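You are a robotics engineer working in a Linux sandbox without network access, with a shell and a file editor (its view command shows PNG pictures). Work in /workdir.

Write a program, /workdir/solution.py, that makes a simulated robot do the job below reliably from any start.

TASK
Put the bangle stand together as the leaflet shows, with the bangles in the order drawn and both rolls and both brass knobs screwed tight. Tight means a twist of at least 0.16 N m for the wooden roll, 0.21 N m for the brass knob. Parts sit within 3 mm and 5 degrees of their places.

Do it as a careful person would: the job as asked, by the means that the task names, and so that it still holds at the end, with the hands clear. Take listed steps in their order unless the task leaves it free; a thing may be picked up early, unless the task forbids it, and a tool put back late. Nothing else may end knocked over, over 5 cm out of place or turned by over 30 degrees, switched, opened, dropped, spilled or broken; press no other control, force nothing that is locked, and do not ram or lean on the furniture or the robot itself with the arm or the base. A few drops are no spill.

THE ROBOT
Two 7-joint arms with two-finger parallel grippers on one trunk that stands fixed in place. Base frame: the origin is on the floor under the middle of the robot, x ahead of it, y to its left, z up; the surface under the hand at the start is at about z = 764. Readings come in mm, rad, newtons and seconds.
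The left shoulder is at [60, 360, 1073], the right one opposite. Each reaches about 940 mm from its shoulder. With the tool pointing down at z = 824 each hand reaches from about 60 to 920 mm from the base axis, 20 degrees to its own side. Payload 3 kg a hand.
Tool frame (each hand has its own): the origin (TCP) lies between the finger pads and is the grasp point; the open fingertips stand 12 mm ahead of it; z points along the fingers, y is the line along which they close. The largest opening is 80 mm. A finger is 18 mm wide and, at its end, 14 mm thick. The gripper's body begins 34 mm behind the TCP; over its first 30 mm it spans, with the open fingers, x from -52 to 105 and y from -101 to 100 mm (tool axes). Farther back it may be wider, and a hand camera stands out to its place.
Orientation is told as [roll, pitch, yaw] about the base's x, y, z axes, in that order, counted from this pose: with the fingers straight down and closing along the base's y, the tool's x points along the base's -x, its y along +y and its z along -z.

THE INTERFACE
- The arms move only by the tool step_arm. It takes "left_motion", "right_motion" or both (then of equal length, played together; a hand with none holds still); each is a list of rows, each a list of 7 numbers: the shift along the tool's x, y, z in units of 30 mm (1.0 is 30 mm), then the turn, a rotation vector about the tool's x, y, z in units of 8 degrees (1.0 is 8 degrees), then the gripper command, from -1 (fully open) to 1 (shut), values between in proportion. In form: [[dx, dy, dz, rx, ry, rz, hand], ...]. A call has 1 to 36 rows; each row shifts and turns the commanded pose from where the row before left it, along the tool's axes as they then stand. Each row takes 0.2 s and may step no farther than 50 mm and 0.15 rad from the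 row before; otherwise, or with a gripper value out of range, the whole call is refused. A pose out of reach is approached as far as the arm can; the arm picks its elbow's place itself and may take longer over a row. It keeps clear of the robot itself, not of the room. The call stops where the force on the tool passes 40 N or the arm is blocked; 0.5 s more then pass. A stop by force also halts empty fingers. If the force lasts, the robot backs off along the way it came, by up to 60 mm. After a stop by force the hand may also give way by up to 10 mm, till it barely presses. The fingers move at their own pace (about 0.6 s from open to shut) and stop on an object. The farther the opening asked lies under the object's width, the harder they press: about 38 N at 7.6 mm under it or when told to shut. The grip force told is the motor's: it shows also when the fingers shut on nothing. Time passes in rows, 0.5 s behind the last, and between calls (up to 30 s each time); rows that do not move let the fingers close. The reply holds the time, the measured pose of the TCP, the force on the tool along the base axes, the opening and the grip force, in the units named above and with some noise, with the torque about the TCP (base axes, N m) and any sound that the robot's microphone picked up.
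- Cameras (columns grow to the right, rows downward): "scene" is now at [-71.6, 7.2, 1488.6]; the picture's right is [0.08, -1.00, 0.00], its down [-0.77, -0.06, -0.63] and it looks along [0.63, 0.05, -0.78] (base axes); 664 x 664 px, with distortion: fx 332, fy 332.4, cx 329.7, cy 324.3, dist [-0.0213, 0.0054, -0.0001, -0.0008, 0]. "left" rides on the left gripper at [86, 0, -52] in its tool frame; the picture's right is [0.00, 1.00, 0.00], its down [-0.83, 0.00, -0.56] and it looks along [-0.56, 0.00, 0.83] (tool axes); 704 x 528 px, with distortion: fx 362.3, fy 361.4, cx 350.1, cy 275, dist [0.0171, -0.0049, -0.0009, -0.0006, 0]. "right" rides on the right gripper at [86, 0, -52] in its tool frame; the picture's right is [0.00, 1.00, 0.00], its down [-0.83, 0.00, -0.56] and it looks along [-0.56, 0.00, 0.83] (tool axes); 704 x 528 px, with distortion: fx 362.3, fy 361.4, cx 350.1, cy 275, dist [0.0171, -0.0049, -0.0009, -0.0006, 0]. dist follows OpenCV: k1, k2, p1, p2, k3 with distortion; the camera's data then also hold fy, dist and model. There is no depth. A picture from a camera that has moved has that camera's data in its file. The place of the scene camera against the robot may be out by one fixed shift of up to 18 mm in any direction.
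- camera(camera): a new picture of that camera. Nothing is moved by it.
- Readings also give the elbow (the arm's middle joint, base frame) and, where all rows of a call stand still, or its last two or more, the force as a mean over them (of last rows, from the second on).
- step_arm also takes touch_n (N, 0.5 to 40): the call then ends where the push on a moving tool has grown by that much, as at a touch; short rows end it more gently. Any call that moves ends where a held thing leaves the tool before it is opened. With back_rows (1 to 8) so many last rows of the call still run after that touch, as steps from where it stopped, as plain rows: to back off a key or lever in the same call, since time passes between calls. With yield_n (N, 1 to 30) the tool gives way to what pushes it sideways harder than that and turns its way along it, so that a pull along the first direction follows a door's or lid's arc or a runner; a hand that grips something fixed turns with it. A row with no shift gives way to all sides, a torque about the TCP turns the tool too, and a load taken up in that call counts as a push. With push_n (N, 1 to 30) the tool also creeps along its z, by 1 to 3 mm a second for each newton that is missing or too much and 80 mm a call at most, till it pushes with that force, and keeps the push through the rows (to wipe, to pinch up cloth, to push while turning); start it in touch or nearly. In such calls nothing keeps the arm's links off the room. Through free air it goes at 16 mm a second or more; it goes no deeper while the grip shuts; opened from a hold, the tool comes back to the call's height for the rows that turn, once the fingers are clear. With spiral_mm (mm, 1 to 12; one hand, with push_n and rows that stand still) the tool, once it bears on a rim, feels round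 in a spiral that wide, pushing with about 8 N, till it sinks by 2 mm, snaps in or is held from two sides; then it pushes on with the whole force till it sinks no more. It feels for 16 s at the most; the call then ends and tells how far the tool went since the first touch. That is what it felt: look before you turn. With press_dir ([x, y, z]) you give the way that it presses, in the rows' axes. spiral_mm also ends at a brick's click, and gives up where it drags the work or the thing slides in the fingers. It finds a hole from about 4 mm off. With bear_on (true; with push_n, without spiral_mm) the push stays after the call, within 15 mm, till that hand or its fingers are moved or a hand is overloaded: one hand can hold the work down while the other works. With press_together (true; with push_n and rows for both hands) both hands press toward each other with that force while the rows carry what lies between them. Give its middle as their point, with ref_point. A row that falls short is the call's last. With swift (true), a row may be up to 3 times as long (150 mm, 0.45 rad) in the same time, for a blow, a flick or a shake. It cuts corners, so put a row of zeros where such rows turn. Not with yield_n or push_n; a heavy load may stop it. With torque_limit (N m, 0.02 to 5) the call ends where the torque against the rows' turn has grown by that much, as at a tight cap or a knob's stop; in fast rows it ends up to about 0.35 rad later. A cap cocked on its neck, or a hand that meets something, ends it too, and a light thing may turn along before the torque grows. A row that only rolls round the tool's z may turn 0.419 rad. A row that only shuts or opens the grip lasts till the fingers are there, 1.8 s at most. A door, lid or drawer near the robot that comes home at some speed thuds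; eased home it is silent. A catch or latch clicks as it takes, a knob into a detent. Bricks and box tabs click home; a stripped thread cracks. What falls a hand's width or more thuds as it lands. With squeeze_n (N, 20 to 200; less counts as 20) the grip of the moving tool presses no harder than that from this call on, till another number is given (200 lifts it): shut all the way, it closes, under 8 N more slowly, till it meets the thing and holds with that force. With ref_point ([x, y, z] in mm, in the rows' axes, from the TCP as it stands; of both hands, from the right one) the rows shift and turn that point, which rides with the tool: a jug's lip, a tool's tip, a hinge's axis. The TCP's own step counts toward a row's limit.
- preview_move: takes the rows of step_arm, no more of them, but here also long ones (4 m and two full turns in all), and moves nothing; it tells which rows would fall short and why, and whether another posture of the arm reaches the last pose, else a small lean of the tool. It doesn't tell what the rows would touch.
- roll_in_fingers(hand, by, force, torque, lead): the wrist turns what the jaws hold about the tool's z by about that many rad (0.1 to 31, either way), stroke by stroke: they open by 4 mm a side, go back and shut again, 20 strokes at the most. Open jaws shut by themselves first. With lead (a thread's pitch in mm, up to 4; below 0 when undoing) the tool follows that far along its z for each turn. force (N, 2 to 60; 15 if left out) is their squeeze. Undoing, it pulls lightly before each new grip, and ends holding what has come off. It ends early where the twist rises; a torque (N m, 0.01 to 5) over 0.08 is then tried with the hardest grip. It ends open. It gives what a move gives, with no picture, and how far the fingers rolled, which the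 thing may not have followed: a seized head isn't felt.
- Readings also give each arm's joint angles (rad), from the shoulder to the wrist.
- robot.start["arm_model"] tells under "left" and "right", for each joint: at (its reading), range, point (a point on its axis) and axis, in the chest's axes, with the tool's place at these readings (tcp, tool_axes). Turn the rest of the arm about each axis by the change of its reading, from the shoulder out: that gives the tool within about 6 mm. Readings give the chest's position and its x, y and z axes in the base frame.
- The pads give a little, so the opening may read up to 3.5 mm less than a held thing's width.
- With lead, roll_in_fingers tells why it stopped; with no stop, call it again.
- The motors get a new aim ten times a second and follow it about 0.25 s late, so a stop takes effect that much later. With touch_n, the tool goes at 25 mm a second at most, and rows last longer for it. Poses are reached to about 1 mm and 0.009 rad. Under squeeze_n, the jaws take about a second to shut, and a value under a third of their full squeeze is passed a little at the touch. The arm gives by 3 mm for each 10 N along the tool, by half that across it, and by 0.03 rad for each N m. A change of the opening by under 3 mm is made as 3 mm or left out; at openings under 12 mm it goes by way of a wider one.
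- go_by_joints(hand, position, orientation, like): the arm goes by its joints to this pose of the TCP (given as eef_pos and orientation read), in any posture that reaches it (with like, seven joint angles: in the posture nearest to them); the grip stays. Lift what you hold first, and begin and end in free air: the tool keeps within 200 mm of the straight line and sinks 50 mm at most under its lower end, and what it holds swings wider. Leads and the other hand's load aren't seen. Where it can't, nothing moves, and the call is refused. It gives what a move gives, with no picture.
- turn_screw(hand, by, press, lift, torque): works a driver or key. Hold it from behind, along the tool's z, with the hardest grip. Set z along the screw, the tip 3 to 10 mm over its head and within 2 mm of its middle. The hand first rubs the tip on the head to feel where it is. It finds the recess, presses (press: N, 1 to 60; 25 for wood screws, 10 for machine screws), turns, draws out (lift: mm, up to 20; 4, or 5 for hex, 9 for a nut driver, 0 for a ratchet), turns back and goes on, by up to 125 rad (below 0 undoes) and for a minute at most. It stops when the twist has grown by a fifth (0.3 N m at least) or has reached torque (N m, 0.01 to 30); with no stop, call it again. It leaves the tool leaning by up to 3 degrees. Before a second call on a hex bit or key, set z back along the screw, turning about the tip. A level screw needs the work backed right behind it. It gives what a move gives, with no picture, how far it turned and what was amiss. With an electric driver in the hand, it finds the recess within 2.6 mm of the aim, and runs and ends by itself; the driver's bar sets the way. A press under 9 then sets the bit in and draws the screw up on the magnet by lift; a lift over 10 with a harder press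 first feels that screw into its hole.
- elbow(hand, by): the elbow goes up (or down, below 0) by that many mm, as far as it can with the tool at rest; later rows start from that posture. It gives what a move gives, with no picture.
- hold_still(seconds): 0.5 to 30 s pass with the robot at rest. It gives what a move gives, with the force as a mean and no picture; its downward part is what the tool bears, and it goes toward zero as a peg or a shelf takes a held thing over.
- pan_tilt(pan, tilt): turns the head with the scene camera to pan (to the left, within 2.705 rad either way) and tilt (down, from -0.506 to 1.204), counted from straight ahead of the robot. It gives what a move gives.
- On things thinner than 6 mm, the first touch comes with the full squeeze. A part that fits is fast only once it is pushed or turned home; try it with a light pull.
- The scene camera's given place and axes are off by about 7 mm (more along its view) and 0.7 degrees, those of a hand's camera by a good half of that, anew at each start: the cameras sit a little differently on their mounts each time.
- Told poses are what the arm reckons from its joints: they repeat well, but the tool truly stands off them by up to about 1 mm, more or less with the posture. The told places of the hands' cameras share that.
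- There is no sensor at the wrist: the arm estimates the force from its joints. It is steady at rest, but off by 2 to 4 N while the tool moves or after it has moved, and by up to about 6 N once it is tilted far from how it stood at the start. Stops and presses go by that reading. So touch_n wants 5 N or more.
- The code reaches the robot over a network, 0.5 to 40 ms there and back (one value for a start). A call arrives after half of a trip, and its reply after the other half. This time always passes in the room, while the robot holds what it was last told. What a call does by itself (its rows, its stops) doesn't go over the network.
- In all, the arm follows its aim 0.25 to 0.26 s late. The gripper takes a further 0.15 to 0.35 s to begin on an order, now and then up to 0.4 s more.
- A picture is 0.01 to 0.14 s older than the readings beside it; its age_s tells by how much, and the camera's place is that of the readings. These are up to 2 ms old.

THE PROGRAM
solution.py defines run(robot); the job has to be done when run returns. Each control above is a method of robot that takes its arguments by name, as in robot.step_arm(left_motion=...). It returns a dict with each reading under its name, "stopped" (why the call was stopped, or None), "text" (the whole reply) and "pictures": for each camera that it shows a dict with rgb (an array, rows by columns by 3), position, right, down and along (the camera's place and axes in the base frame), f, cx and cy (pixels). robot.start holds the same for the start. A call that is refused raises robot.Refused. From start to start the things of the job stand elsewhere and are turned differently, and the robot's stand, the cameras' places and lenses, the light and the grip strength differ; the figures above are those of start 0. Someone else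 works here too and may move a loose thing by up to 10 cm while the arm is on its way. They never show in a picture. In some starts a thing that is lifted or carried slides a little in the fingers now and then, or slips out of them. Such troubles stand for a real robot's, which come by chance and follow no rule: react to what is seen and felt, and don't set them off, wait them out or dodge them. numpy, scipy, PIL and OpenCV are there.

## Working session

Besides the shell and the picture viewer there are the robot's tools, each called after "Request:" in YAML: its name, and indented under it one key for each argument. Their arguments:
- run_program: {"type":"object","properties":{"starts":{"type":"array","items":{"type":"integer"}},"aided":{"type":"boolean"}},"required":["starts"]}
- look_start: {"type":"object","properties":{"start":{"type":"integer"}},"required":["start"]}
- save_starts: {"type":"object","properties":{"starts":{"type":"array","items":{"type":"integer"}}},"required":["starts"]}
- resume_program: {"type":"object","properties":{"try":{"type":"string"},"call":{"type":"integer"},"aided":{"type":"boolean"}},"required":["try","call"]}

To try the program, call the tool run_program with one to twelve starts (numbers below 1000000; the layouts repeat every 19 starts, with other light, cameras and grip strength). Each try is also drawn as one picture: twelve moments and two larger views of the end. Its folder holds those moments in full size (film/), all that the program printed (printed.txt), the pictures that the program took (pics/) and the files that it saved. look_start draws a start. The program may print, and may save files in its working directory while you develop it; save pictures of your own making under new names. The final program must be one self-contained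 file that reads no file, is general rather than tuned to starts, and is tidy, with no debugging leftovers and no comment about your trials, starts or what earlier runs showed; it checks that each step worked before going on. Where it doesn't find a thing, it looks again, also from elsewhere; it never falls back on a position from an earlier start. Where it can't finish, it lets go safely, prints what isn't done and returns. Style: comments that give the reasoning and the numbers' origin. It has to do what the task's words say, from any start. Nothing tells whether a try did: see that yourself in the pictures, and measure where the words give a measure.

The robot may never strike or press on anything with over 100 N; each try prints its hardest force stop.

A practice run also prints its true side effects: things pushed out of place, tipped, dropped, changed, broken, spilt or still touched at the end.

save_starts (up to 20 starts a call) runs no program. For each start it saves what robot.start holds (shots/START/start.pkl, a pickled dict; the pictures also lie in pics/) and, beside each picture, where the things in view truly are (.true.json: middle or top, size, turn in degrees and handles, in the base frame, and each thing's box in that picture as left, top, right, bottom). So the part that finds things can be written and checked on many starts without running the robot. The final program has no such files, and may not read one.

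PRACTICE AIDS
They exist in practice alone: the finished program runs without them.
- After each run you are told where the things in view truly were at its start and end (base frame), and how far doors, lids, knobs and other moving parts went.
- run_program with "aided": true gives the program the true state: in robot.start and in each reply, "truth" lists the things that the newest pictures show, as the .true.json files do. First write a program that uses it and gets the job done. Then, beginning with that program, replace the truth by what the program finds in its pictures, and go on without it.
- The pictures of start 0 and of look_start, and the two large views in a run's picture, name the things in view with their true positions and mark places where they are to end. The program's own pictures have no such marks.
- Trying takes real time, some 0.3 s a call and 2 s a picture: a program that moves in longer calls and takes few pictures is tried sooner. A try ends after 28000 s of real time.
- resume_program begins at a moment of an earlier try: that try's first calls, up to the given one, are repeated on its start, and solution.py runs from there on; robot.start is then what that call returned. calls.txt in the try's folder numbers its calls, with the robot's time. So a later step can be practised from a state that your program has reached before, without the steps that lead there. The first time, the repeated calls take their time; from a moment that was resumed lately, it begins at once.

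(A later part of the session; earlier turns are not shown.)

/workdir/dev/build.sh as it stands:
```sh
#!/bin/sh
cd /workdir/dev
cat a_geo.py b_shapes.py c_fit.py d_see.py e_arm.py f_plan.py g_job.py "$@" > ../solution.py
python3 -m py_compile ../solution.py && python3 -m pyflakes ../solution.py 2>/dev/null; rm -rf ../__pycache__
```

View /workdir/v/m.png

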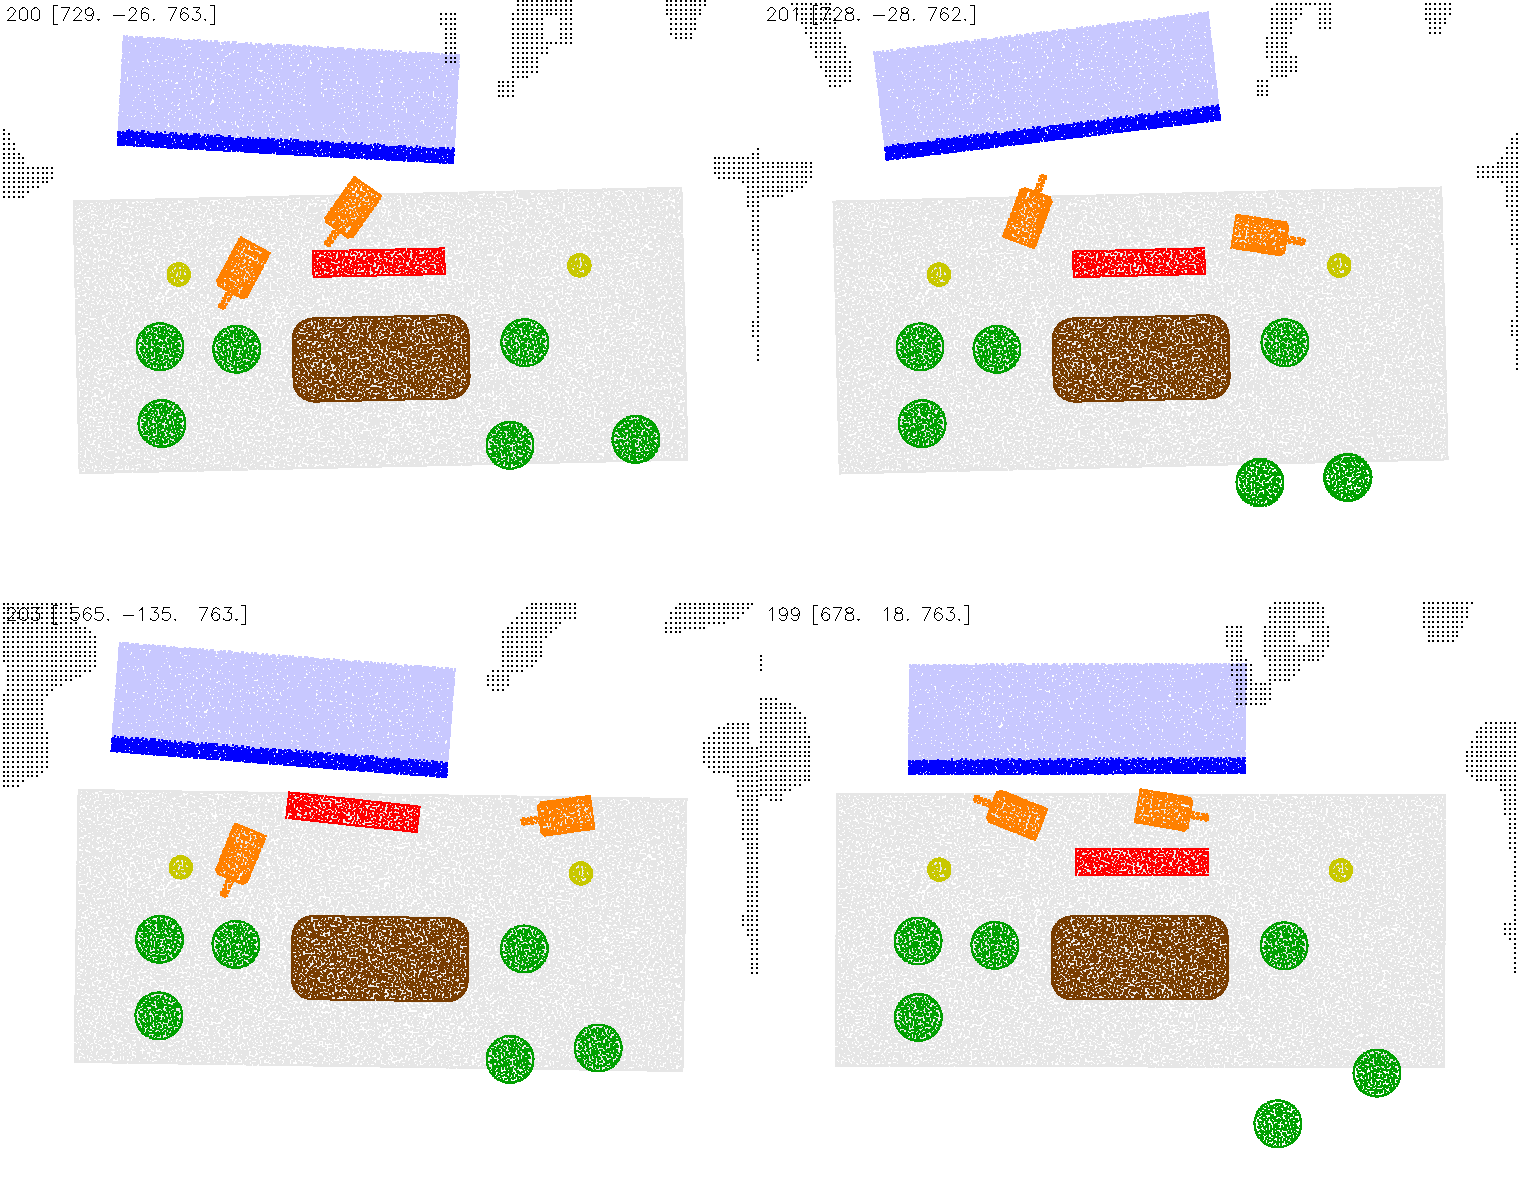

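```bash
cd /workdir/dev; sed -n '/start198/,$p' /tmp/p_a.txt | cut -c1-130 | grep -v bangle; sed -n '/start208/,$p' /tmp/p_b.txt | cut -c1-130; ./build.sh z_dev.py
```

```text
/workdir/runs/015_start198
  take roll [799.0, 114.0, 794.0] L90 l[800.0, 111.0, 794.0] sw[-13.0, -8.0] roll-0.1 st0.1 (53, 42) cpu4
    set [595.0, 97.0, 794.0] L90 l[595.0, 94.0, 790.0] sw[-15.0, 0.0] roll-0.6 st0.0
  take roll [595.0, 97.0, 794.0] L90 l[595.0, 82.0, 794.0] sw[45.0, -0.0] roll0.5 st0.0 (53, 42) cpu8
    set [594.0, -230.0, 806.0] L0 l[594.0, -230.0, 817.0] sw[-45.0, 0.0] roll-0.6 st0.1
  take roll [594.0, -230.0, 806.0] L0 r[594.0, -230.0, 833.0] sw[-0.0, 0.0] roll-1.0 st0.0 (53, 42) cpu9
  take roll [867.0, -212.0, 794.0] L90 r[858.0, -215.0, 810.0] sw[10.0, -28.0] roll-0.5 st0.0 (77, 66) cpu13
    set [591.0, -219.0, 794.0] L90 r[591.0, -219.0, 808.0] sw[0.0, 0.0] roll-0.8 st0.0
  take roll [591.0, -219.0, 794.0] L90 r[595.0, -233.0, 794.0] sw[29.0, 8.0] roll1.4 st0.1 (53, 42) cpu17
    set [594.0, -230.0, 806.0] L0 r[594.0, -230.0, 817.0] sw[52.0, 30.0] roll-0.9 st0.0
  take roll [594.0, -230.0, 806.0] L0 r[594.0, -230.0, 833.0] sw[0.0, -0.0] roll-1.0 st0.0 (53, 42) cpu18
    set [594.0, -215.0, 780.0] L0 l[594.0, -215.0, 784.0] sw[-0.0, -0.0] roll-0.1 st0.7
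  take bar [865.0, -82.0, 779.0] L0 r[850.0, -140.0, 789.0] sw[14.0, -4.0] roll0.5 st1.0 (43, 32) cpu24
    set [594.0, -260.0, 779.0] L0 r[594.0, -320.0, 786.0] sw[15.0, -0.0] roll1.0 st0.0
  take bar [594.0, -260.0, 779.0] L0 r[594.0, -260.0, 788.0] sw[-0.0, -0.0] roll0.6 st0.0 (43, 32) cpu25
  take knob [805.0, 170.0, 783.0] L0 l[805.0, 170.0, 788.0] sw[0.0, -0.0] roll1.0 st0.4 (39, 28) cpu25
  take knob [804.0, -330.0, 784.0] L0 r[804.0, -330.0, 788.0] sw[-0.0, -0.0] roll-0.8 st0.1 (39, 28) cpu26
calls 304 rows 1699 cpu 27
/workdir/runs/015_start199
  take roll [823.0, 173.0, 790.0] L89 l[819.0, 175.0, 807.0] sw[-6.0, -14.0] roll0.6 st0.0 (77, 66) cpu4
    set [455.0, 87.0, 785.0] L90 l[455.0, 86.0, 799.0] sw[0.0, 0.0] roll-1.0 st0.0
  take roll [455.0, 87.0, 785.0] L90 l[466.0, 76.0, 785.0] sw[32.0, 32.0] roll0.8 st0.0 (53, 42) cpu8
    set [464.0, 213.0, 797.0] L0 l[464.0, 213.0, 808.0] sw[-45.0, 0.0] roll-1.3 st0.1
  take roll [464.0, 213.0, 797.0] L0 l[464.0, 213.0, 824.0] sw[0.0, 0.0] roll-0.4 st0.0 (53, 42) cpu9
  take roll [829.0, -11.0, 790.0] L90 l[820.0, -10.0, 805.0] sw[-5.0, -30.0] roll-1.9 st0.6 (77, 66) cpu14
    set [540.0, -121.0, 794.0] L90 l[540.0, -121.0, 808.0] sw[0.0, 0.0] roll-1.3 st0.0
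  take roll [540.0, -121.0, 794.0] L90 r[544.0, -135.0, 794.0] sw[29.0, 8.0] roll1.2 st0.0 (53, 42) cpu17
    set [543.0, -132.0, 806.0] L0 r[543.0, -132.0, 817.0] sw[42.0, 42.0] roll-0.8 st0.0
  take roll [543.0, -132.0, 806.0] L0 r[543.0, -132.0, 833.0] sw[-0.0, 0.0] roll-1.0 st0.0 (53, 42) cpu18
    set [633.0, -192.0, 780.0] L0 r[633.0, -192.0, 786.0] sw[-21.0, 21.0] roll-0.6 st0.0
  take bar [764.0, 16.0, 778.0] L0 l[764.0, 16.0, 788.0] sw[-0.0, -0.0] roll-0.3 st0.7 (43, 32) cpu23
  take knob [754.0, 270.0, 783.0] L0 l[754.0, 270.0, 788.0] sw[0.0, -0.0] roll-0.7 st0.0 (39, 28) cpu24
  take knob [754.0, -232.0, 783.0] L0 r[754.0, -232.0, 788.0] sw[-0.0, -0.0] roll-1.0 st0.0 (39, 28) cpu24
calls 293 rows 1591 cpu 25
/workdir/runs/016_start208
  take roll [654.0, 183.0, 806.0] L0 l[654.0, 183.0, 833.0] sw[-0.0, -0.0] roll1.1 st0.0 (53, 42) cpu0
  take roll [709.0, -185.0, 794.0] L90 r[719.0, -196.0, 794.0] sw[21.0, 21.0] roll1.9 st0.3 (53, 42) cpu3
    set [443.0, -155.0, 806.0] L0 r[443.0, -155.0, 817.0] sw[42.0, 42.0] roll-0.9 st0.0
  take roll [443.0, -155.0, 806.0] L0 r[443.0, -155.0, 833.0] sw[0.0, -0.0] roll-1.0 st0.0 (53, 42) cpu4
  take red bangle [558.0, -159.0, 780.0] L0 l[558.0, -159.0, 788.0] sw[-0.0, 0.0] roll1.1 st0.0 (70, 59) cpu4
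  take blue bangle [559.0, 199.0, 780.0] L0 l[559.0, 199.0, 788.0] sw[-0.0, 0.0] roll-0.2 st0.0 (70, 59) cpu5
  take yellow bangle [468.0, 292.0, 780.0] L0 l[468.0, 292.0, 788.0] sw[0.0, 0.0] roll-0.6 st0.0 (70, 59) cpu5
  take green bangle [497.0, -296.0, 779.0] L3 r[498.0, -296.0, 792.0] sw[-15.0, 3.0] roll0.3 st0.0 (70, 59) cpu8
    set [548.0, -185.0, 780.0] L0 r[548.0, -185.0, 789.0] sw[-4.0, 14.0] roll-0.8 st0.0
Trying again, as no grip fits the white bangle.
trouble
calls 109 rows 641 cpu 9
```

Request:
run_program:
  starts: [210,211,212,213]
  aided: true

```text
start 210: the program ran to its end; ended at 1190 s after 910 calls; force stops 0; side effects: none; picture: runs/017_start210/film.png
truly, at the start (base frame, mm): bangle stand base middle [545.0, 20.0, 789.0], turned -90.0 degrees; top bar middle [679.0, -1.0, 779.0], turned 47.0 degrees; red bangle middle [560.0, -160.0, 780.0], turned -90.0 degrees; yellow bangle middle [470.0, 295.0, 780.0], turned -90.0 degrees; green bangle middle [516.0, -301.0, 780.0], turned 142.0 degrees; blue bangle middle [560.0, 200.0, 780.0], turned -90.0 degrees; white bangle middle [430.0, -197.0, 780.0], turned 76.0 degrees; purple bangle middle [565.0, 295.0, 780.0], turned -90.0 degrees; wooden roll middle [672.0, 156.0, 794.0], turned -130.0 degrees; wooden roll middle [721.0, -176.0, 794.0], turned -62.0 degrees; brass knob middle [655.0, 270.0, 783.0], turned -90.0 degrees; brass knob middle [655.0, -230.0, 783.0], turned -90.0 degrees; bangle stand leaflet middle [864.0, 108.0, 897.0], turned -90.0 degrees; bangle stand kit board middle [580.0, 20.0, 768.0], turned -90.0 degrees; rubber mallet middle [660.0, -450.0, 793.0], turned 6.0 degrees; right tool box catch middle [638.0, -627.0, 896.0],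 turned to 0.0 degrees (shut 0.0, open 100.0)
truly, at the end (base frame, mm): bangle stand base middle [551.0, 18.0, 789.0], turned -91.0 degrees; top bar middle [552.0, 19.0, 865.0], turned 88.0 degrees; red bangle middle [553.0, 75.0, 800.0], turned -135.0 degrees; yellow bangle middle [553.0, 75.0, 814.0], turned -77.0 degrees; green bangle middle [553.0, 76.0, 828.0], turned -129.0 degrees; blue bangle middle [550.0, -41.0, 800.0], turned -101.0 degrees; white bangle middle [550.0, -40.0, 814.0], turned 152.0 degrees; purple bangle middle [549.0, -38.0, 828.0], turned -176.0 degrees; wooden roll middle [553.0, 76.0, 838.0], turned -142.0 degrees; wooden roll middle [550.0, -40.0, 838.0], turned 23.0 degrees; brass knob middle [553.0, 76.0, 882.0], turned 47.0 degrees; brass knob middle [550.0, -40.0, 882.0], turned 99.0 degrees; yellow t-shirt middle [376.0, -628.0, 775.0], its own corners (two of the hem, then the upper outer ends) [[486.0, -600.0, 777.0], [485.0, -675.0, 772.0], [406.0, -694.0, 773.0], [406.0, -564.0, 775.0]], the middle of its top edge [488.0, -623.0, 773.0], 29% lying open; right tool box catch middle [638.0, -627.0, 896.0], turned to 0.0 degrees (shut 0.0, open 100.0)
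truly, parts that move: right tool box catch turns from 0 (shut) to 100 (open) degrees: 0 at the start, 0 to 0 on the way, 0 at the end
Trying again, as the roll slipped out of the fingers.
The left roll took a twist of 0.57 N m.
The right roll took a twist of 0.30 N m.
The left knob took a twist of 0.35 N m.
The right knob took a twist of 0.42 N m.

start 211: the program ran to its end; ended at 1329 s after 1006 calls; force stops 0; side effects: none; picture: runs/017_start211/film.png
truly, at the start (base frame, mm): bangle stand base middle [595.0, -30.0, 789.0], turned -90.0 degrees; top bar middle [719.0, -66.0, 779.0], turned -105.0 degrees; red bangle middle [610.0, -210.0, 780.0], turned -90.0 degrees; yellow bangle middle [520.0, 245.0, 780.0], turned -90.0 degrees; green bangle middle [469.0, -352.0, 780.0], turned 70.0 degrees; blue bangle middle [610.0, 150.0, 780.0], turned -90.0 degrees; white bangle middle [445.0, -175.0, 777.0], turned -88.0 degrees; purple bangle middle [615.0, 245.0, 780.0], turned -90.0 degrees; wooden roll middle [772.0, 75.0, 794.0], turned 157.0 degrees; wooden roll middle [765.0, -249.0, 794.0], turned 133.0 degrees; brass knob middle [705.0, 220.0, 783.0], turned -90.0 degrees; brass knob middle [705.0, -280.0, 783.0], turned -90.0 degrees; bangle stand kit board middle [630.0, -30.0, 768.0], turned -90.0 degrees; bangle stand leaflet middle [943.0, 92.0, 897.0], turned -86.0 degrees; blue cloth middle [850.0, 445.0, 776.0], its own corners [[805.0, 494.0, 767.0], [800.0, 484.0, 773.0], [785.0, 474.0, 773.0], [802.0, 492.0, 785.0]], 29% lying open
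truly, at the end (base frame, mm): bangle stand base middle [598.0, -34.0, 789.0], turned -90.0 degrees; top bar middle [598.0, -33.0, 865.0], turned -90.0 degrees; red bangle middle [599.0, 24.0, 800.0], turned -4.0 degrees; yellow bangle middle [599.0, 24.0, 814.0], turned -165.0 degrees; green bangle middle [599.0, 24.0, 828.0], turned 169.0 degrees; blue bangle middle [599.0, -92.0, 800.0], turned -129.0 degrees; white bangle middle [599.0, -92.0, 814.0], turned 14.0 degrees; purple bangle middle [598.0, -90.0, 828.0], turned -175.0 degrees; wooden roll middle [598.0, 24.0, 838.0], turned 106.0 degrees; wooden roll middle [598.0, -92.0, 838.0], turned 169.0 degrees; brass knob middle [598.0, 24.0, 882.0], turned -42.0 degrees; brass knob middle [598.0, -92.0, 882.0], turned 102.0 degrees; yellow t-shirt middle [427.0, -677.0, 775.0], its own corners (two of the hem, then the upper outer ends) [[536.0, -650.0, 777.0], [535.0, -725.0, 772.0], [456.0, -744.0, 773.0], [456.0, -614.0, 775.0]], the middle of its top edge [538.0, -673.0, 773.0], 29% lying open; right tool box catch middle [688.0, -677.0, 896.0], turned to 0.0 degrees (shut 0.0, open 100.0)
truly, parts that move: right tool box catch turns from 0 (shut) to 100 (open) degrees: 0 at the start, 0 to 0 on the way, 0 at the end
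Trying again, as the roll slipped out of the fingers.
The left roll took a twist of 0.43 N m.
The right roll took a twist of 0.36 N m.
Trying again, as the fingers did not get the red bangle.
The left knob took a twist of 0.34 N m.
The right knob took a twist of 0.34 N m.

start 212: the program ran to its end; ended at 1206 s after 924 calls; force stops 0; side effects: none; picture: runs/017_start212/film.png
truly, at the start (base frame, mm): bangle stand base middle [545.0, 20.0, 789.0], turned -90.0 degrees; top bar middle [693.0, -10.0, 779.0], turned 71.0 degrees; red bangle middle [560.0, -160.0, 780.0], turned -90.0 degrees; yellow bangle middle [470.0, 295.0, 780.0], turned -90.0 degrees; green bangle middle [414.0, -331.0, 780.0], turned 75.0 degrees; blue bangle middle [560.0, 200.0, 780.0], turned -90.0 degrees; white bangle middle [414.0, -176.0, 780.0], turned -11.0 degrees; purple bangle middle [565.0, 295.0, 780.0], turned -90.0 degrees; wooden roll middle [727.0, 237.0, 794.0], turned -61.0 degrees; wooden roll middle [655.0, -145.0, 817.0], turned -90.0 degrees; brass knob middle [655.0, 270.0, 783.0], turned -90.0 degrees; brass knob middle [655.0, -230.0, 783.0], turned -90.0 degrees; bangle stand kit board middle [580.0, 20.0, 768.0], turned -90.0 degrees; bangle stand leaflet middle [892.0, 131.0, 897.0], turned -91.0 degrees; rubber mallet middle [660.0, -450.0, 793.0], turned 6.0 degrees; blue cloth middle [800.0, 495.0, 776.0], its own corners [[755.0, 544.0, 767.0], [750.0, 534.0, 773.0], [735.0, 524.0, 773.0], [752.0, 542.0, 785.0]], 29% lying open
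truly, at the end (base frame, mm): bangle stand base middle [551.0, 20.0, 789.0], turned -92.0 degrees; top bar middle [550.0, 19.0, 865.0], turned 87.0 degrees; red bangle middle [553.0, 78.0, 800.0], turned -45.0 degrees; yellow bangle middle [553.0, 77.0, 814.0], turned -166.0 degrees; green bangle middle [553.0, 77.0, 828.0], turned 162.0 degrees; blue bangle middle [548.0, -38.0, 800.0], turned -120.0 degrees; white bangle middle [548.0, -38.0, 814.0], turned -24.0 degrees; purple bangle middle [548.0, -37.0, 828.0], turned 168.0 degrees; wooden roll middle [553.0, 77.0, 838.0], turned -94.0 degrees; wooden roll middle [548.0, -38.0, 838.0], turned 128.0 degrees; brass knob middle [553.0, 77.0, 882.0], turned 50.0 degrees; brass knob middle [548.0, -38.0, 882.0], turned 96.0 degrees; yellow t-shirt middle [377.0, -627.0, 775.0], its own corners (two of the hem, then the upper outer ends) [[486.0, -600.0, 777.0], [485.0, -675.0, 772.0], [406.0, -694.0, 773.0], [406.0, -564.0, 775.0]], the middle of its top edge [488.0, -623.0, 773.0], 29% lying open; right tool box catch middle [638.0, -627.0, 896.0], turned to 0.0 degrees (shut 0.0, open 100.0)
truly, parts that move: right tool box catch turns from 0 (shut) to 100 (open) degrees: 0 at the start, 0 to 0 on the way, 0 at the end
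Trying again, as the roll is not where it was.
The left roll took a twist of 0.46 N m.
The right roll took a twist of 0.28 N m.
The left knob took a twist of 0.39 N m.
The right knob took a twist of 0.37 N m.

start 213: the program ran to its end; ended at 1435 s after 1060 calls; force stops 0; side effects: none; picture: runs/017_start213/film.png
truly, at the start (base frame, mm): bangle stand base middle [545.0, -30.0, 789.0], turned -90.0 degrees; top bar middle [707.0, -109.0, 779.0], turned -112.0 degrees; red bangle middle [560.0, -210.0, 780.0], turned -90.0 degrees; yellow bangle middle [470.0, 245.0, 780.0], turned -90.0 degrees; green bangle middle [476.0, -364.0, 780.0], turned 41.0 degrees; blue bangle middle [560.0, 150.0, 780.0], turned -90.0 degrees; white bangle middle [361.0, -217.0, 771.0], turned 96.0 degrees; purple bangle middle [565.0, 245.0, 780.0], turned -90.0 degrees; wooden roll middle [730.0, 175.0, 794.0], turned 146.0 degrees; wooden roll middle [739.0, -255.0, 794.0], turned -118.0 degrees; brass knob middle [655.0, 220.0, 783.0], turned -90.0 degrees; brass knob middle [655.0, -280.0, 783.0], turned -90.0 degrees; rubber mallet middle [660.0, -500.0, 793.0], turned 6.0 degrees; right tool box catch middle [638.0, -677.0, 896.0], turned to 0.0 degrees (shut 0.0, open 100.0); bangle stand leaflet middle [874.0, 52.0, 897.0], turned -89.0 degrees; blue cloth middle [800.0, 445.0, 776.0], its own corners [[755.0, 493.0, 767.0], [751.0, 484.0, 773.0], [735.0, 474.0, 773.0], [753.0, 492.0, 785.0]], 29% lying open
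truly, at the end (base frame, mm): bangle stand base middle [549.0, -33.0, 789.0], turned -90.0 degrees; top bar middle [549.0, -33.0, 865.0], turned -91.0 degrees; red bangle middle [549.0, 25.0, 800.0], turned -129.0 degrees; yellow bangle middle [549.0, 25.0, 814.0], turned -166.0 degrees; green bangle middle [549.0, 25.0, 828.0], turned 127.0 degrees; blue bangle middle [548.0, -91.0, 800.0], turned -30.0 degrees; white bangle middle [549.0, -91.0, 814.0], turned 54.0 degrees; purple bangle middle [548.0, -90.0, 828.0], turned -175.0 degrees; wooden roll middle [548.0, 25.0, 838.0], turned 30.0 degrees; wooden roll middle [549.0, -91.0, 838.0], turned 151.0 degrees; brass knob middle [548.0, 25.0, 882.0], turned -42.0 degrees; brass knob middle [549.0, -91.0, 882.0], turned -127.0 degrees; yellow t-shirt middle [376.0, -678.0, 775.0], its own corners (two of the hem, then the upper outer ends) [[486.0, -650.0, 777.0], [485.0, -725.0, 772.0], [406.0, -744.0, 773.0], [405.0, -614.0, 775.0]], the middle of its top edge [488.0, -673.0, 773.0], 29% lying open
truly, parts that move: right tool box catch turns from 0 (shut) to 100 (open) degrees: 0 at the start, 0 to 0 on the way, 0 at the end; spray bottle trigger turns from 0 (shut) to 20 (open) degrees: -0 at the start, -0 to -0 on the way, -0 at the end
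The left roll took a twist of 0.39 N m.
The right roll took a twist of 0.39 N m.
Trying again, as the fingers did not get the blue bangle.
Trying again, as the blue bangle slipped out of the fingers.
The left knob took a twist of 0.34 N m.
Trying again, as the knob slipped out of the fingers.
Trying again, as the knob slipped out of the fingers.
The right knob took a twist of 0.40 N m.
```

View /workdir/runs/017_start213/film.png

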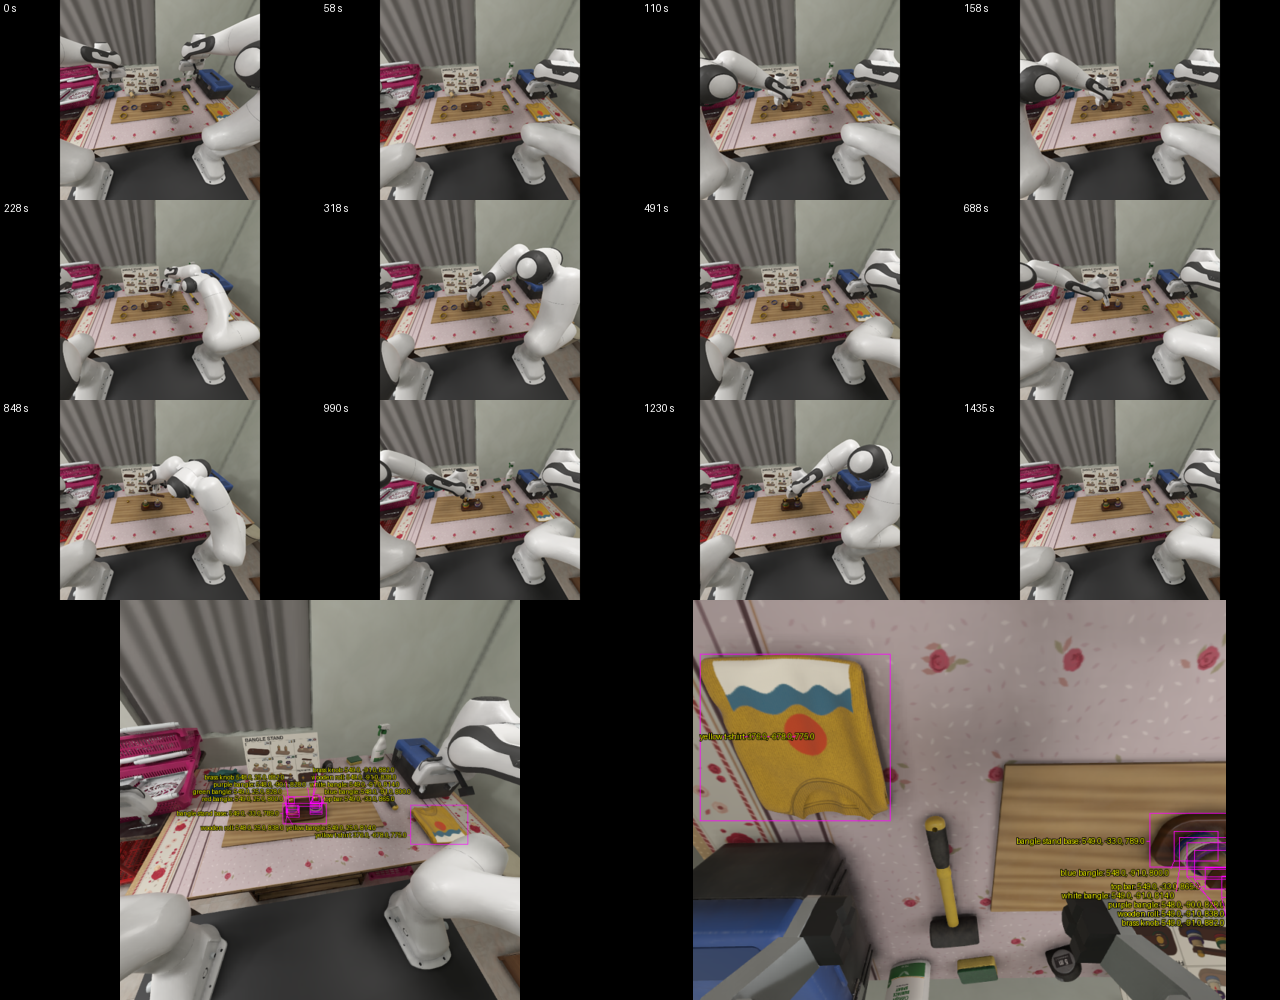

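```bash
cd /workdir/runs; for d in 017_*; do echo $d; grep -E "CAMEDOWN|FELT|PRINT|END|TWIST" $d/log.txt | sed -E 's/@\[[^]]*\]//g; s/yaw[-0-9.]*//g' | cut -c1-170; done
```

```text
017_start210
[32 72] PRINT Trying again, as the roll slipped out of the fingers.
[92 171]  FELT -0.1
[101 179]  CAMEDOWN sunk 7.0 aim (0, 0) xy [-0.2, -0.6] roll lean0.1 err[-0.4, -0.2, -1.0] tilt0  | base lean0.1 err[0.1, 0.0, -0.6] tilt0 
[163 268]  TWIST 0.57 zero 0.07
[167 270] PRINT The left roll took a twist of 0.57 N m.
[214 328]  FELT -0.5
[220 333]  CAMEDOWN sunk 6.6 aim (0, 0) xy [0.8, 1.3] roll lean0.5 err[1.1, 0.6, -0.5] tilt0  | base lean0.2 err[-0.3, 1.4, -0.5] tilt0 
[277 420]  TWIST 0.30 zero 0.0
[281 422] PRINT The right roll took a twist of 0.30 N m.
[313 459]  CAMEDOWN sunk 43.9 aim (0, 0) xy [-0.8, -0.5] red bangle lean0.4 err[-0.6, 0.7, 0.3] tilt1  | roll lean0.1 err[0.2, -0.7, -1.3] tilt0 
[344 487]  CAMEDOWN sunk 43.5 aim (0, 0) xy [-0.3, 0.4] blue bangle lean0.2 err[-0.3, 1.0, -0.4] tilt1  | roll lean0.1 err[0.2, -0.9, -1.4] tilt0 
[373 517]  CAMEDOWN sunk 43.4 aim (0, 0) xy [-0.1, 1.0] yellow bangle lean0.2 err[-0.5, 0.5, 0.1] tilt0  | roll lean0.1 err[0.4, -0.7, -1.1] tilt0 
[435 594]  CAMEDOWN sunk 43.3 aim (0, 0) xy [-0.7, -0.4] white bangle lean0.2 err[-0.4, -1.1, 0.5] tilt1  | roll lean0.1 err[0.2, -0.1, -0.7] tilt0 
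[500 671]  CAMEDOWN sunk 44.5 aim (0, 0) xy [-0.6, 0.5] green bangle lean0.2 err[-0.6, -0.7, 0.5] tilt0  | roll lean0.1 err[-0.1, -0.2, -0.6] tilt0 
[531 708]  CAMEDOWN sunk 44.1 aim (0, 0) xy [-0.6, 0.8] purple bangle lean0.3 err[-0.3, 1.1, 0.2] tilt1  | roll lean0.1 err[-0.0, -0.4, -1.2] tilt0 
[560 736]  CAMEDOWN sunk 23.2 aim (0, 0) xy [0.1, -0.1] bar lean0.2 err[-0.5, -0.2, -0.9] tilt0  | roll lean0.2 err[-0.2, -0.4, -1.3] tilt0 
[588 765]  FELT 0.5
[597 772]  CAMEDOWN sunk 3.7 aim (0, 0) xy [-0.7, -0.2] knob lean0.2 err[0.9, -0.0, -0.6] tilt0  | roll lean0.1 err[0.3, -0.3, -1.1] tilt0 
[688 902]  TWIST 0.35 zero -0.05
[692 905] PRINT The left knob took a twist of 0.35 N m.
[718 938]  FELT -1.1
[723 942]  CAMEDOWN sunk 3.4 aim (0, 0) xy [0.4, 0.7] knob lean0.2 err[0.4, 0.5, -0.1] tilt0  | roll lean0.1 err[-0.2, 0.8, -0.9] tilt0 
[815 1079]  TWIST 0.42 zero -0.04
[819 1081] PRINT The right knob took a twist of 0.42 N m.
[910 1190] END real 3898
017_start211
[52 100] PRINT Trying again, as the roll slipped out of the fingers.
[92 169]  FELT -0.1
[98 174]  CAMEDOWN sunk 6.9 aim (0, 0) xy [0.1, 0.1] roll lean0.3 err[-0.7, 0.2, -1.5] tilt0  | base lean0.1 err[-0.9, 0.2, -1.1] tilt0 
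[162 268]  TWIST 0.24 zero 0.0
[181 287]  TWIST 0.43 zero -0.14
[185 289] PRINT The left roll took a twist of 0.43 N m.
[234 351]  FELT -0.1
[243 358]  CAMEDOWN sunk 6.9 aim (0, 0) xy [1.1, 0.7] roll lean0.5 err[0.5, 0.3, -1.1] tilt0  | base lean0.2 err[-1.0, 0.5, -1.0] tilt0 
[301 446]  TWIST 0.36 zero 0.04
[305 449] PRINT The right roll took a twist of 0.36 N m.
[317 461] PRINT Trying again, as the fingers did not get the red bangle.
[359 532]  CAMEDOWN sunk 43.5 aim (0, 0) xy [-0.3, -0.2] red bangle lean0.1 err[0.3, -1.4, -0.1] tilt1  | roll lean0.0 err[0.3, -0.5, -1.1] tilt0 
[389 565]  CAMEDOWN sunk 43.9 aim (0, 0) xy [-1.3, -0.5] blue bangle lean0.4 err[-0.6, 1.3, 0.0] tilt1  | roll lean0.2 err[-0.1, 0.3, -1.6] tilt0 
[452 637]  CAMEDOWN sunk 43.9 aim (0, 0) xy [-0.7, -1.1] yellow bangle lean0.1 err[-0.2, 0.5, 0.2] tilt0  | roll lean0.2 err[-0.3, 0.3, -1.4] tilt0 
[481 669]  CAMEDOWN sunk 45.0 aim (0, 0) xy [0.1, -0.5] white bangle lean0.4 err[-0.4, 1.6, 0.1] tilt0  | roll lean0.2 err[-0.0, 0.4, -1.4] tilt0 
[543 740]  CAMEDOWN sunk 43.5 aim (0, 0) xy [0.0, 1.1] green bangle lean0.4 err[0.0, -1.4, 0.2] tilt1  | roll lean0.0 err[0.1, -0.5, -0.8] tilt0 
[619 828]  CAMEDOWN sunk 44.0 aim (0, 0) xy [-0.4, 0.2] purple bangle lean0.2 err[-0.4, 1.4, 0.3] tilt1  | roll lean0.2 err[-0.5, 0.8, -1.3] tilt0 
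[653 867]  CAMEDOWN sunk 23.3 aim (0, 0) xy [0.9, -0.4] bar lean0.2 err[-0.3, -0.1, -0.9] tilt0  | roll lean0.1 err[-0.1, -0.3, -1.3] tilt0 
[684 901]  FELT -1.2
[689 906]  CAMEDOWN sunk 3.7 aim (0, 0) xy [0.1, 0.0] knob lean0.4 err[-0.3, -0.3, -0.5] tilt0  | roll lean0.5 err[0.2, -0.2, -0.9] tilt0 
[782 1037]  TWIST 0.34 zero -0.12
[786 1039] PRINT The left knob took a twist of 0.34 N m.
[813 1073]  FELT -0.7
[819 1078]  CAMEDOWN sunk 3.6 aim (0, 0) xy [-0.0, -0.4] knob lean0.2 err[-0.0, 0.3, -0.6] tilt0  | roll lean0.1 err[0.2, -0.1, -1.2] tilt0 
[911 1214]  TWIST 0.34 zero 0.08
[915 1216] PRINT The right knob took a twist of 0.34 N m.
[1006 1329] END real 4205
017_start212
[26 62] PRINT Trying again, as the roll is not where it was.
[87 156]  FELT -0.3
[94 162]  CAMEDOWN sunk 6.9 aim (0, 0) xy [0.1, -0.0] roll lean0.1 err[-0.5, 0.1, -0.9] tilt0  | base lean0.1 err[0.2, 0.2, -0.5] tilt0 
[151 246]  TWIST 0.46 zero 0.02
[155 248] PRINT The left roll took a twist of 0.46 N m.
[179 282]  FELT -0.4
[184 286]  CAMEDOWN sunk 6.6 aim (0, 0) xy [0.5, -0.3] roll lean0.4 err[0.6, 1.2, -0.1] tilt0  | base lean0.2 err[0.5, 0.7, 0.2] tilt0 
[246 381]  TWIST 0.28 zero -0.14
[250 383] PRINT The right roll took a twist of 0.28 N m.
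[277 411]  CAMEDOWN sunk 43.6 aim (0, 0) xy [-0.7, -0.0] red bangle lean0.2 err[0.3, -0.7, 0.5] tilt0  | roll lean0.1 err[0.4, 0.2, -0.3] tilt0 
[308 446]  CAMEDOWN sunk 44.6 aim (0, 0) xy [0.1, -0.3] blue bangle lean0.4 err[-0.7, 0.6, -0.3] tilt0  | roll lean0.2 err[-0.5, -0.5, -1.3] tilt0 
[369 516]  CAMEDOWN sunk 43.9 aim (0, 0) xy [-0.5, -0.1] yellow bangle lean0.1 err[-0.2, 0.9, 0.2] tilt0  | roll lean0.2 err[-0.1, -0.7, -1.4] tilt0 
[401 548]  CAMEDOWN sunk 43.9 aim (0, 0) xy [-1.1, -0.8] white bangle lean0.6 err[-0.1, 1.0, -0.6] tilt0  | roll lean0.1 err[-0.3, -0.2, -1.2] tilt0 
[431 582]  CAMEDOWN sunk 44.0 aim (0, 0) xy [-1.0, 0.5] green bangle lean0.2 err[-0.2, -1.0, 0.9] tilt0  | roll lean0.1 err[0.4, 0.2, -0.6] tilt0 
[501 661]  CAMEDOWN sunk 43.9 aim (0, 0) xy [0.0, -0.2] purple bangle lean0.1 err[-0.1, 0.4, -0.2] tilt0  | roll lean0.1 err[0.2, -0.6, -1.8] tilt0 
[571 739]  CAMEDOWN sunk 23.4 aim (0, 0) xy [-1.2, -0.2] bar lean0.2 err[0.1, -0.4, -1.1] tilt0  | roll lean0.3 err[-0.4, -0.4, -1.4] tilt0 
[600 770]  FELT -0.7
[607 776]  CAMEDOWN sunk 3.7 aim (0, 0) xy [0.3, -0.5] knob lean0.5 err[-0.0, 0.3, -0.6] tilt0  | roll lean0.4 err[0.1, 0.8, -1.1] tilt0 
[699 908]  TWIST 0.39 zero -0.04
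[703 911] PRINT The left knob took a twist of 0.39 N m.
[727 943]  FELT -0.3
[734 949]  CAMEDOWN sunk 3.7 aim (0, 0) xy [0.6, -0.4] knob lean0.6 err[-0.1, 0.4, -0.4] tilt0  | roll lean0.2 err[-0.4, -0.1, -0.9] tilt0 
[826 1092]  TWIST 0.37 zero -0.09
[830 1094] PRINT The right knob took a twist of 0.37 N m.
[924 1206] END real 3810
017_start213
[65 112]  FELT -0.3
[71 117]  CAMEDOWN sunk 6.7 aim (0, 0) xy [-0.5, -0.6] roll lean0.2 err[-0.2, -0.5, -0.6] tilt0  | base lean0.1 err[-0.9, -0.5, -0.4] tilt0 
[130 204]  TWIST 0.39 zero -0.04
[134 206] PRINT The left roll took a twist of 0.39 N m.
[184 274]  FELT -0.4
[190 280]  CAMEDOWN sunk 6.8 aim (0, 0) xy [0.6, 0.4] roll lean0.5 err[0.6, 0.8, -0.8] tilt0  | base lean0.3 err[-0.7, 1.1, -0.4] tilt0 
[255 375]  TWIST 0.18 zero -0.01
[274 393]  TWIST 0.39 zero -0.08
[278 396] PRINT The right roll took a twist of 0.39 N m.
[304 423]  CAMEDOWN sunk 44.3 aim (0, 0) xy [-0.4, 0.1] red bangle lean0.1 err[-0.3, -0.5, 0.0] tilt0  | roll lean0.2 err[-0.4, 0.5, -1.1] tilt0 
[356 486] PRINT Trying again, as the fingers did not get the blue bangle.
[388 543] PRINT Trying again, as the blue bangle slipped out of the fingers.
[432 613]  CAMEDOWN sunk 43.7 aim (0, 0) xy [0.2, 0.4] blue bangle lean0.4 err[-0.2, -0.9, -0.1] tilt1  | roll lean0.2 err[0.0, 0.8, -1.0] tilt0 
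[494 688]  CAMEDOWN sunk 44.7 aim (0, 0) xy [-0.1, 0.3] yellow bangle lean0.2 err[0.3, 0.5, -0.1] tilt0  | roll lean0.1 err[0.0, 0.4, -0.9] tilt0 
[524 717]  CAMEDOWN sunk 44.0 aim (0, 0) xy [-0.9, -0.2] white bangle lean0.4 err[0.3, 1.1, 1.0] tilt0  | roll lean0.2 err[0.4, 0.8, -0.5] tilt0 
[553 753]  CAMEDOWN sunk 44.4 aim (0, 0) xy [-0.8, -0.6] green bangle lean0.3 err[-0.8, -1.1, -0.0] tilt0  | roll lean0.1 err[-0.4, 0.4, -1.1] tilt0 
[585 789]  CAMEDOWN sunk 44.3 aim (0, 0) xy [-0.2, -0.9] purple bangle lean0.3 err[-0.5, 1.3, 0.5] tilt1  | roll lean0.1 err[0.4, 0.4, -0.7] tilt0 
[657 869]  CAMEDOWN sunk 23.5 aim (0, 0) xy [-0.3, 0.6] bar lean0.5 err[-0.6, 1.1, -1.3] tilt0  | roll lean0.2 err[-0.1, 0.6, -1.1] tilt0 
[687 904]  FELT -1.4
[694 910]  CAMEDOWN sunk 3.7 aim (0, 0) xy [-0.9, -0.0] knob lean0.0 err[0.1, -0.4, -0.3] tilt0  | roll lean0.1 err[-0.5, -1.0, -0.8] tilt0 
[787 1048]  TWIST 0.34 zero -0.04
[791 1050] PRINT The left knob took a twist of 0.34 N m.
[804 1070] PRINT Trying again, as the knob slipped out of the fingers.
[834 1124] PRINT Trying again, as the knob slipped out of the fingers.
[875 1186]  FELT -0.7
[881 1191]  CAMEDOWN sunk 3.7 aim (0, 0) xy [0.1, 0.4] knob lean0.3 err[-0.3, 0.4, -0.3] tilt0  | roll lean0.1 err[-0.5, 0.8, -0.8] tilt0 
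[969 1324]  TWIST 0.40 zero -0.1
[973 1326] PRINT The right knob took a twist of 0.40 N m.
[1060 1435] END real 4266
```

```bash
cd /workdir/runs; sh() { awk -v a=$2 -v b=$3 '{n=substr($1,2)+0} n>=a && n<=b' $1/log.txt | sed -E "s/ q \[[^]]*\]//; s/yaw[-0-9.]*//" | cut -c1-${4:-210}; }; sh 017_start210 20 32; grep SURVEY 017_start210/log.txt | cut -c1-420; echo; sh 017_start211 36 52;  grep SURVEY 017_start211/log.txt | cut -c1-420
```

```text
[20 28]    . r 11 4s  [330.1, -480.7, 1080.0] F [0.3, -0.6, -1.2] Tz -0.12 g 79.9 0.0  
[20 28] SURVEY True real 96 leaflet [837.0, 108.0, 897.0] L0 | base [545.0, 20.0, 783.0] L0 | bar [679.0, -1.0, 778.0] L0 | green bangle [516.0, -301.0, 780.0] L0 | yellow bangle [470.0, 296.0, 780.0] L0 | whit
[20 28] STEP roll left real 96
[20 28]  direct roll [679.0, 165.0, 794.0] None
[22 28]  move roll [679.0, 165.0, 794.0] upright l[669.8, 153.7, 794.1] sw[35.0, -29.0] roll-0.27 (53, 42)
[23 57]    . l 1 2s  [329.7, 479.8, 1079.7] F [-1.4, -0.2, 1.3] Tz -0.04 g 52.9 0.1  
[24 62]    . l 22 6s  [669.2, 153.6, 873.0] F [-2.4, -2.0, 1.1] Tz -0.11 g 52.9 0.0  
[25 63]    . l 1 2s  [669.1, 153.6, 873.1] F [-2.0, -1.6, 1.7] Tz -0.12 g 52.9 0.0  
[26 63]   look 5 l[669.1, 153.6, 873.1] sw[35.0, -29.0] roll-0.27
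[26 63]     fit1  0.68 moved[0.5, -0.5, -0.6] 0.0deg roll@[672.6, 155.9, 793.4] lean90.0 err[0.6, -0.1, -0.6] tilt90  
[26 63]     fit1  0.69 moved[0.0, -0.0, -3.2] 0.7deg roll@[672.6, 155.9, 793.2] lean90.0 err[0.6, -0.1, -0.8] tilt90  
[26 63]     fit1  0.69 moved[0.5, -0.5, -0.9] 0.4deg roll@[672.6, 155.9, 793.2] lean90.1 err[0.6, -0.1, -0.8] tilt90  
[26 63]     fit1  0.74 moved[0.5, -0.7, -0.2] 0.1deg knob@[655.5, 269.5, 783.4] lean0.0 err[0.5, -0.5, 0.4] tilt0  
[26 63]     fit1  0.40 moved[0.9, -3.7, -0.7] 0.1deg knob@[656.4, 265.8, 782.4] lean180.0 err[1.4, -4.2, -0.6] tilt0  
[26 63]     fit1  0.79 moved[-0.1, 0.6, -4.2] 1.0deg knob@[655.4, 270.1, 782.2] lean1.0 err[0.4, 0.1, -0.8] tilt0  
[26 63]     fit1  0.79 moved[0.3, 0.2, -2.1] 0.9deg knob@[655.2, 270.5, 781.4] lean0.9 err[0.2, 0.5, -1.6] tilt0  
[26 63]  direct roll [680.0, 165.0, 793.0] None
[28 63]  move roll [680.0, 165.0, 793.0] upright l[670.3, 153.2, 793.4] sw[35.0, -29.0] roll-0.27 (53, 42)
[29 65]    . l 1 1s  [670.0, 154.2, 873.3] F [-1.7, -1.4, 3.0] Tz -0.08 g 52.9 0.0  
[30 70]    . l 21 6s {'touch_n': 8} [670.1, 153.1, 792.6] F [-1.1, -2.4, 2.6] Tz -0.01 g 52.9 0.0  
[31 71]    . l 1 4s  [670.2, 153.0, 792.7] F [-0.3, -1.7, 2.8] Tz -0.03 g 42.2 29.3  
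[32 72]    . l 2 4s  [669.9, 153.7, 828.1] F [-1.8, -0.1, 2.1] Tz -0.16 g 30.0 0.1 stopped in row 2 (left hand): the held thing left the tool; the commanded pose is now the measured one 
[32 72] PRINT Trying again, as the roll slipped out of the fingers.
[20 28] SURVEY True real 96 leaflet [837.0, 108.0, 897.0] L0 | base [545.0, 20.0, 783.0] L0 | bar [679.0, -1.0, 778.0] L0 | green bangle [516.0, -301.0, 780.0] L0 | yellow bangle [470.0, 296.0, 780.0] L0 | white bangle [430.0, -197.0, 780.0] L0 | purple bangle [565.0, 296.0, 780.0] L0 | red bangle [560.0, -160.0, 780.0] L0 | blue bangle [560.0, 200.0, 780.0] L0 | knob [656.0, -230.0, 783.0] L0 | knob [655.0, 270.0, 7
[50 98] SURVEY True real 221 leaflet [838.0, 109.0, 898.0] L0 | base [545.0, 20.0, 783.0] L0 | bar [679.0, -0.0, 778.0] L0 | white bangle [430.0, -196.0, 780.0] L0 | blue bangle [560.0, 200.0, 780.0] L0 | purple bangle [565.0, 296.0, 780.0] L0 | green bangle [516.0, -301.0, 780.0] L0 | red bangle [560.0, -159.0, 780.0] L0 | yellow bangle [469.0, 296.0, 780.0] L0 | knob [655.0, -230.0, 784.0] L0 | knob [655.0, 271.0, 

[36 80]    . l 1 2s  [768.5, 73.8, 839.9] F [-2.5, -1.4, -1.0] Tz -0.34 g 42.0 41.5  
[37 83]    . l 15 7s  [718.8, 100.9, 851.8] F [1.8, -0.4, -1.8] Tz -0.28 g 42.0 41.9  
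[38 84]    . l 1 2s  [718.6, 100.8, 851.4] F [1.8, -0.4, -1.2] Tz -0.3 g 42.0 42.3  
[39 84]   look 7 l[718.6, 100.8, 851.4] sw[-38.0, 22.0] roll-1.85
[39 84]     fit1  0.73 moved[-0.0, -0.0, -0.1] 0.0deg roll@[719.2, 101.5, 847.4] lean0.3 err[-0.8, -0.5, -0.6] tilt1  
[39 84]   held True tcp [0.9, -0.1, 48.5] tilt44.1
[40 85]    . l 1 1s  [718.6, 100.8, 851.4] F [1.9, -0.4, -1.3] Tz -0.31 g 42.0 41.7  
[41 87]    . l 9 6s {'touch_n': 8} [719.0, 101.3, 820.8] F [1.4, 1.0, 0.2] Tz -0.1 g 42.0 41.8 stopped in row 9 (left hand): the force on the tool changed by as much as was asked; the commanded pose now lies on
[42 88]    . l 1 3s  [718.9, 101.3, 820.7] F [1.2, 1.0, 0.1] Tz -0.09 g 53.0 0.0  
[43 89]    . l 2 2s  [718.4, 100.7, 900.3] F [1.6, 1.7, -4.0] Tz -0.12 g 53.0 0.0  
[43 89]  SETDOWN l[718.4, 100.7, 900.3] sw[-38.0, 22.0] roll-1.84 roll@[719.6, 102.0, 817.5] lean0.0 err[-0.4, -1.0, 0.5] tilt0 
[44 89]  direct roll [720.0, 102.0, 806.0] l[719.6, 102.0, 833.0] sw[-0.0, -0.0] roll-0.94
[45 92]    . l 7 3s  [719.3, 101.8, 913.7] F [2.3, 1.4, -1.4] Tz -0.14 g 53.0 0.0  
[46 92]    . l 1 1s  [719.4, 101.6, 913.6] F [2.4, 1.6, -1.4] Tz -0.14 g 53.0 0.0  
[47 92]   look 8 l[719.4, 101.6, 913.6] sw[-0.0, 0.0] roll-0.94
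[47 92]     fit1  0.61 moved[0.3, 1.2, -0.9] 0.3deg roll@[719.9, 103.2, 816.6] lean0.2 err[-0.1, 0.2, -0.4] tilt0  
[47 92]     fit1  0.62 moved[-0.1, -0.2, -3.5] 0.2deg roll@[719.8, 103.0, 816.1] lean0.3 err[-0.2, 0.0, -0.9] tilt0  
[47 92]     fit1  0.62 moved[0.1, 0.9, -1.4] 0.5deg roll@[719.8, 103.0, 816.1] lean0.3 err[-0.2, -0.0, -0.9] tilt0  
[48 92]  direct roll [720.0, 103.0, 805.0] l[720.0, 103.2, 832.1] sw[0.0, 0.0] roll-0.94
[49 93]    . l 1 1s  [719.4, 103.0, 912.3] F [2.3, 1.6, -2.4] Tz -0.05 g 53.0 0.1  
[50 98]    . l 21 6s {'touch_n': 8} [719.5, 102.9, 832.2] F [1.1, 0.3, 0.3] Tz -0.06 g 53.0 0.1  
[51 99]    . l 1 3s  [719.5, 102.9, 832.3] F [1.1, 0.0, 0.4] Tz -0.06 g 41.0 42.2  
[52 100]    . l 2 4s  [719.2, 102.8, 867.4] F [1.4, 0.8, -2.3] Tz -0.05 g 30.0 0.1 stopped in row 2 (left hand): the held thing left the tool; the commanded pose is now the measured one 
[52 100] PRINT Trying again, as the roll slipped out of the fingers.
[20 32] SURVEY True real 99 leaflet [917.0, 87.0, 898.0] L1 | base [594.0, -33.0, 782.0] L0 | bar [718.0, -69.0, 778.0] L0 | purple bangle [615.0, 244.0, 780.0] L0 | blue bangle [610.0, 149.0, 780.0] L0 | red bangle [609.0, -214.0, 780.0] L0 | green bangle [467.0, -357.0, 780.0] L0 | yellow bangle [519.0, 244.0, 780.0] L0 | white bangle [442.0, -177.0, 773.0] L11 | knob [705.0, 218.0, 784.0] L0 | knob [704.0, -284.0,
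[69 125] SURVEY True real 267 leaflet [917.0, 86.0, 898.0] L0 | base [594.0, -33.0, 782.0] L0 | bar [718.0, -70.0, 778.0] L0 | purple bangle [615.0, 243.0, 780.0] L0 | blue bangle [610.0, 148.0, 780.0] L0 | red bangle [610.0, -214.0, 780.0] L0 | yellow bangle [520.0, 244.0, 780.0] L0 | green bangle [468.0, -357.0, 780.0] L0 | white bangle [441.0, -176.0, 774.0] L6 | knob [705.0, 218.0, 784.0] L0 | knob [704.0, -285.0
[336 490] SURVEY True real 1337 leaflet [917.0, 86.0, 898.0] L1 | base [601.0, -35.0, 781.0] L0 | roll [603.0, 23.0, 824.0] L0 | roll [598.0, -93.0, 824.0] L0 | bar [719.0, -70.0, 778.0] L0 | purple bangle [616.0, 244.0, 780.0] L0 | yellow bangle [520.0, 243.0, 780.0] L0 | green bangle [468.0, -357.0, 780.0] L0 | white bangle [443.0, -179.0, 776.0] L12 | red bangle [640.0, -276.0, 780.0] L0 | blue bangle [610.0, 148.
```

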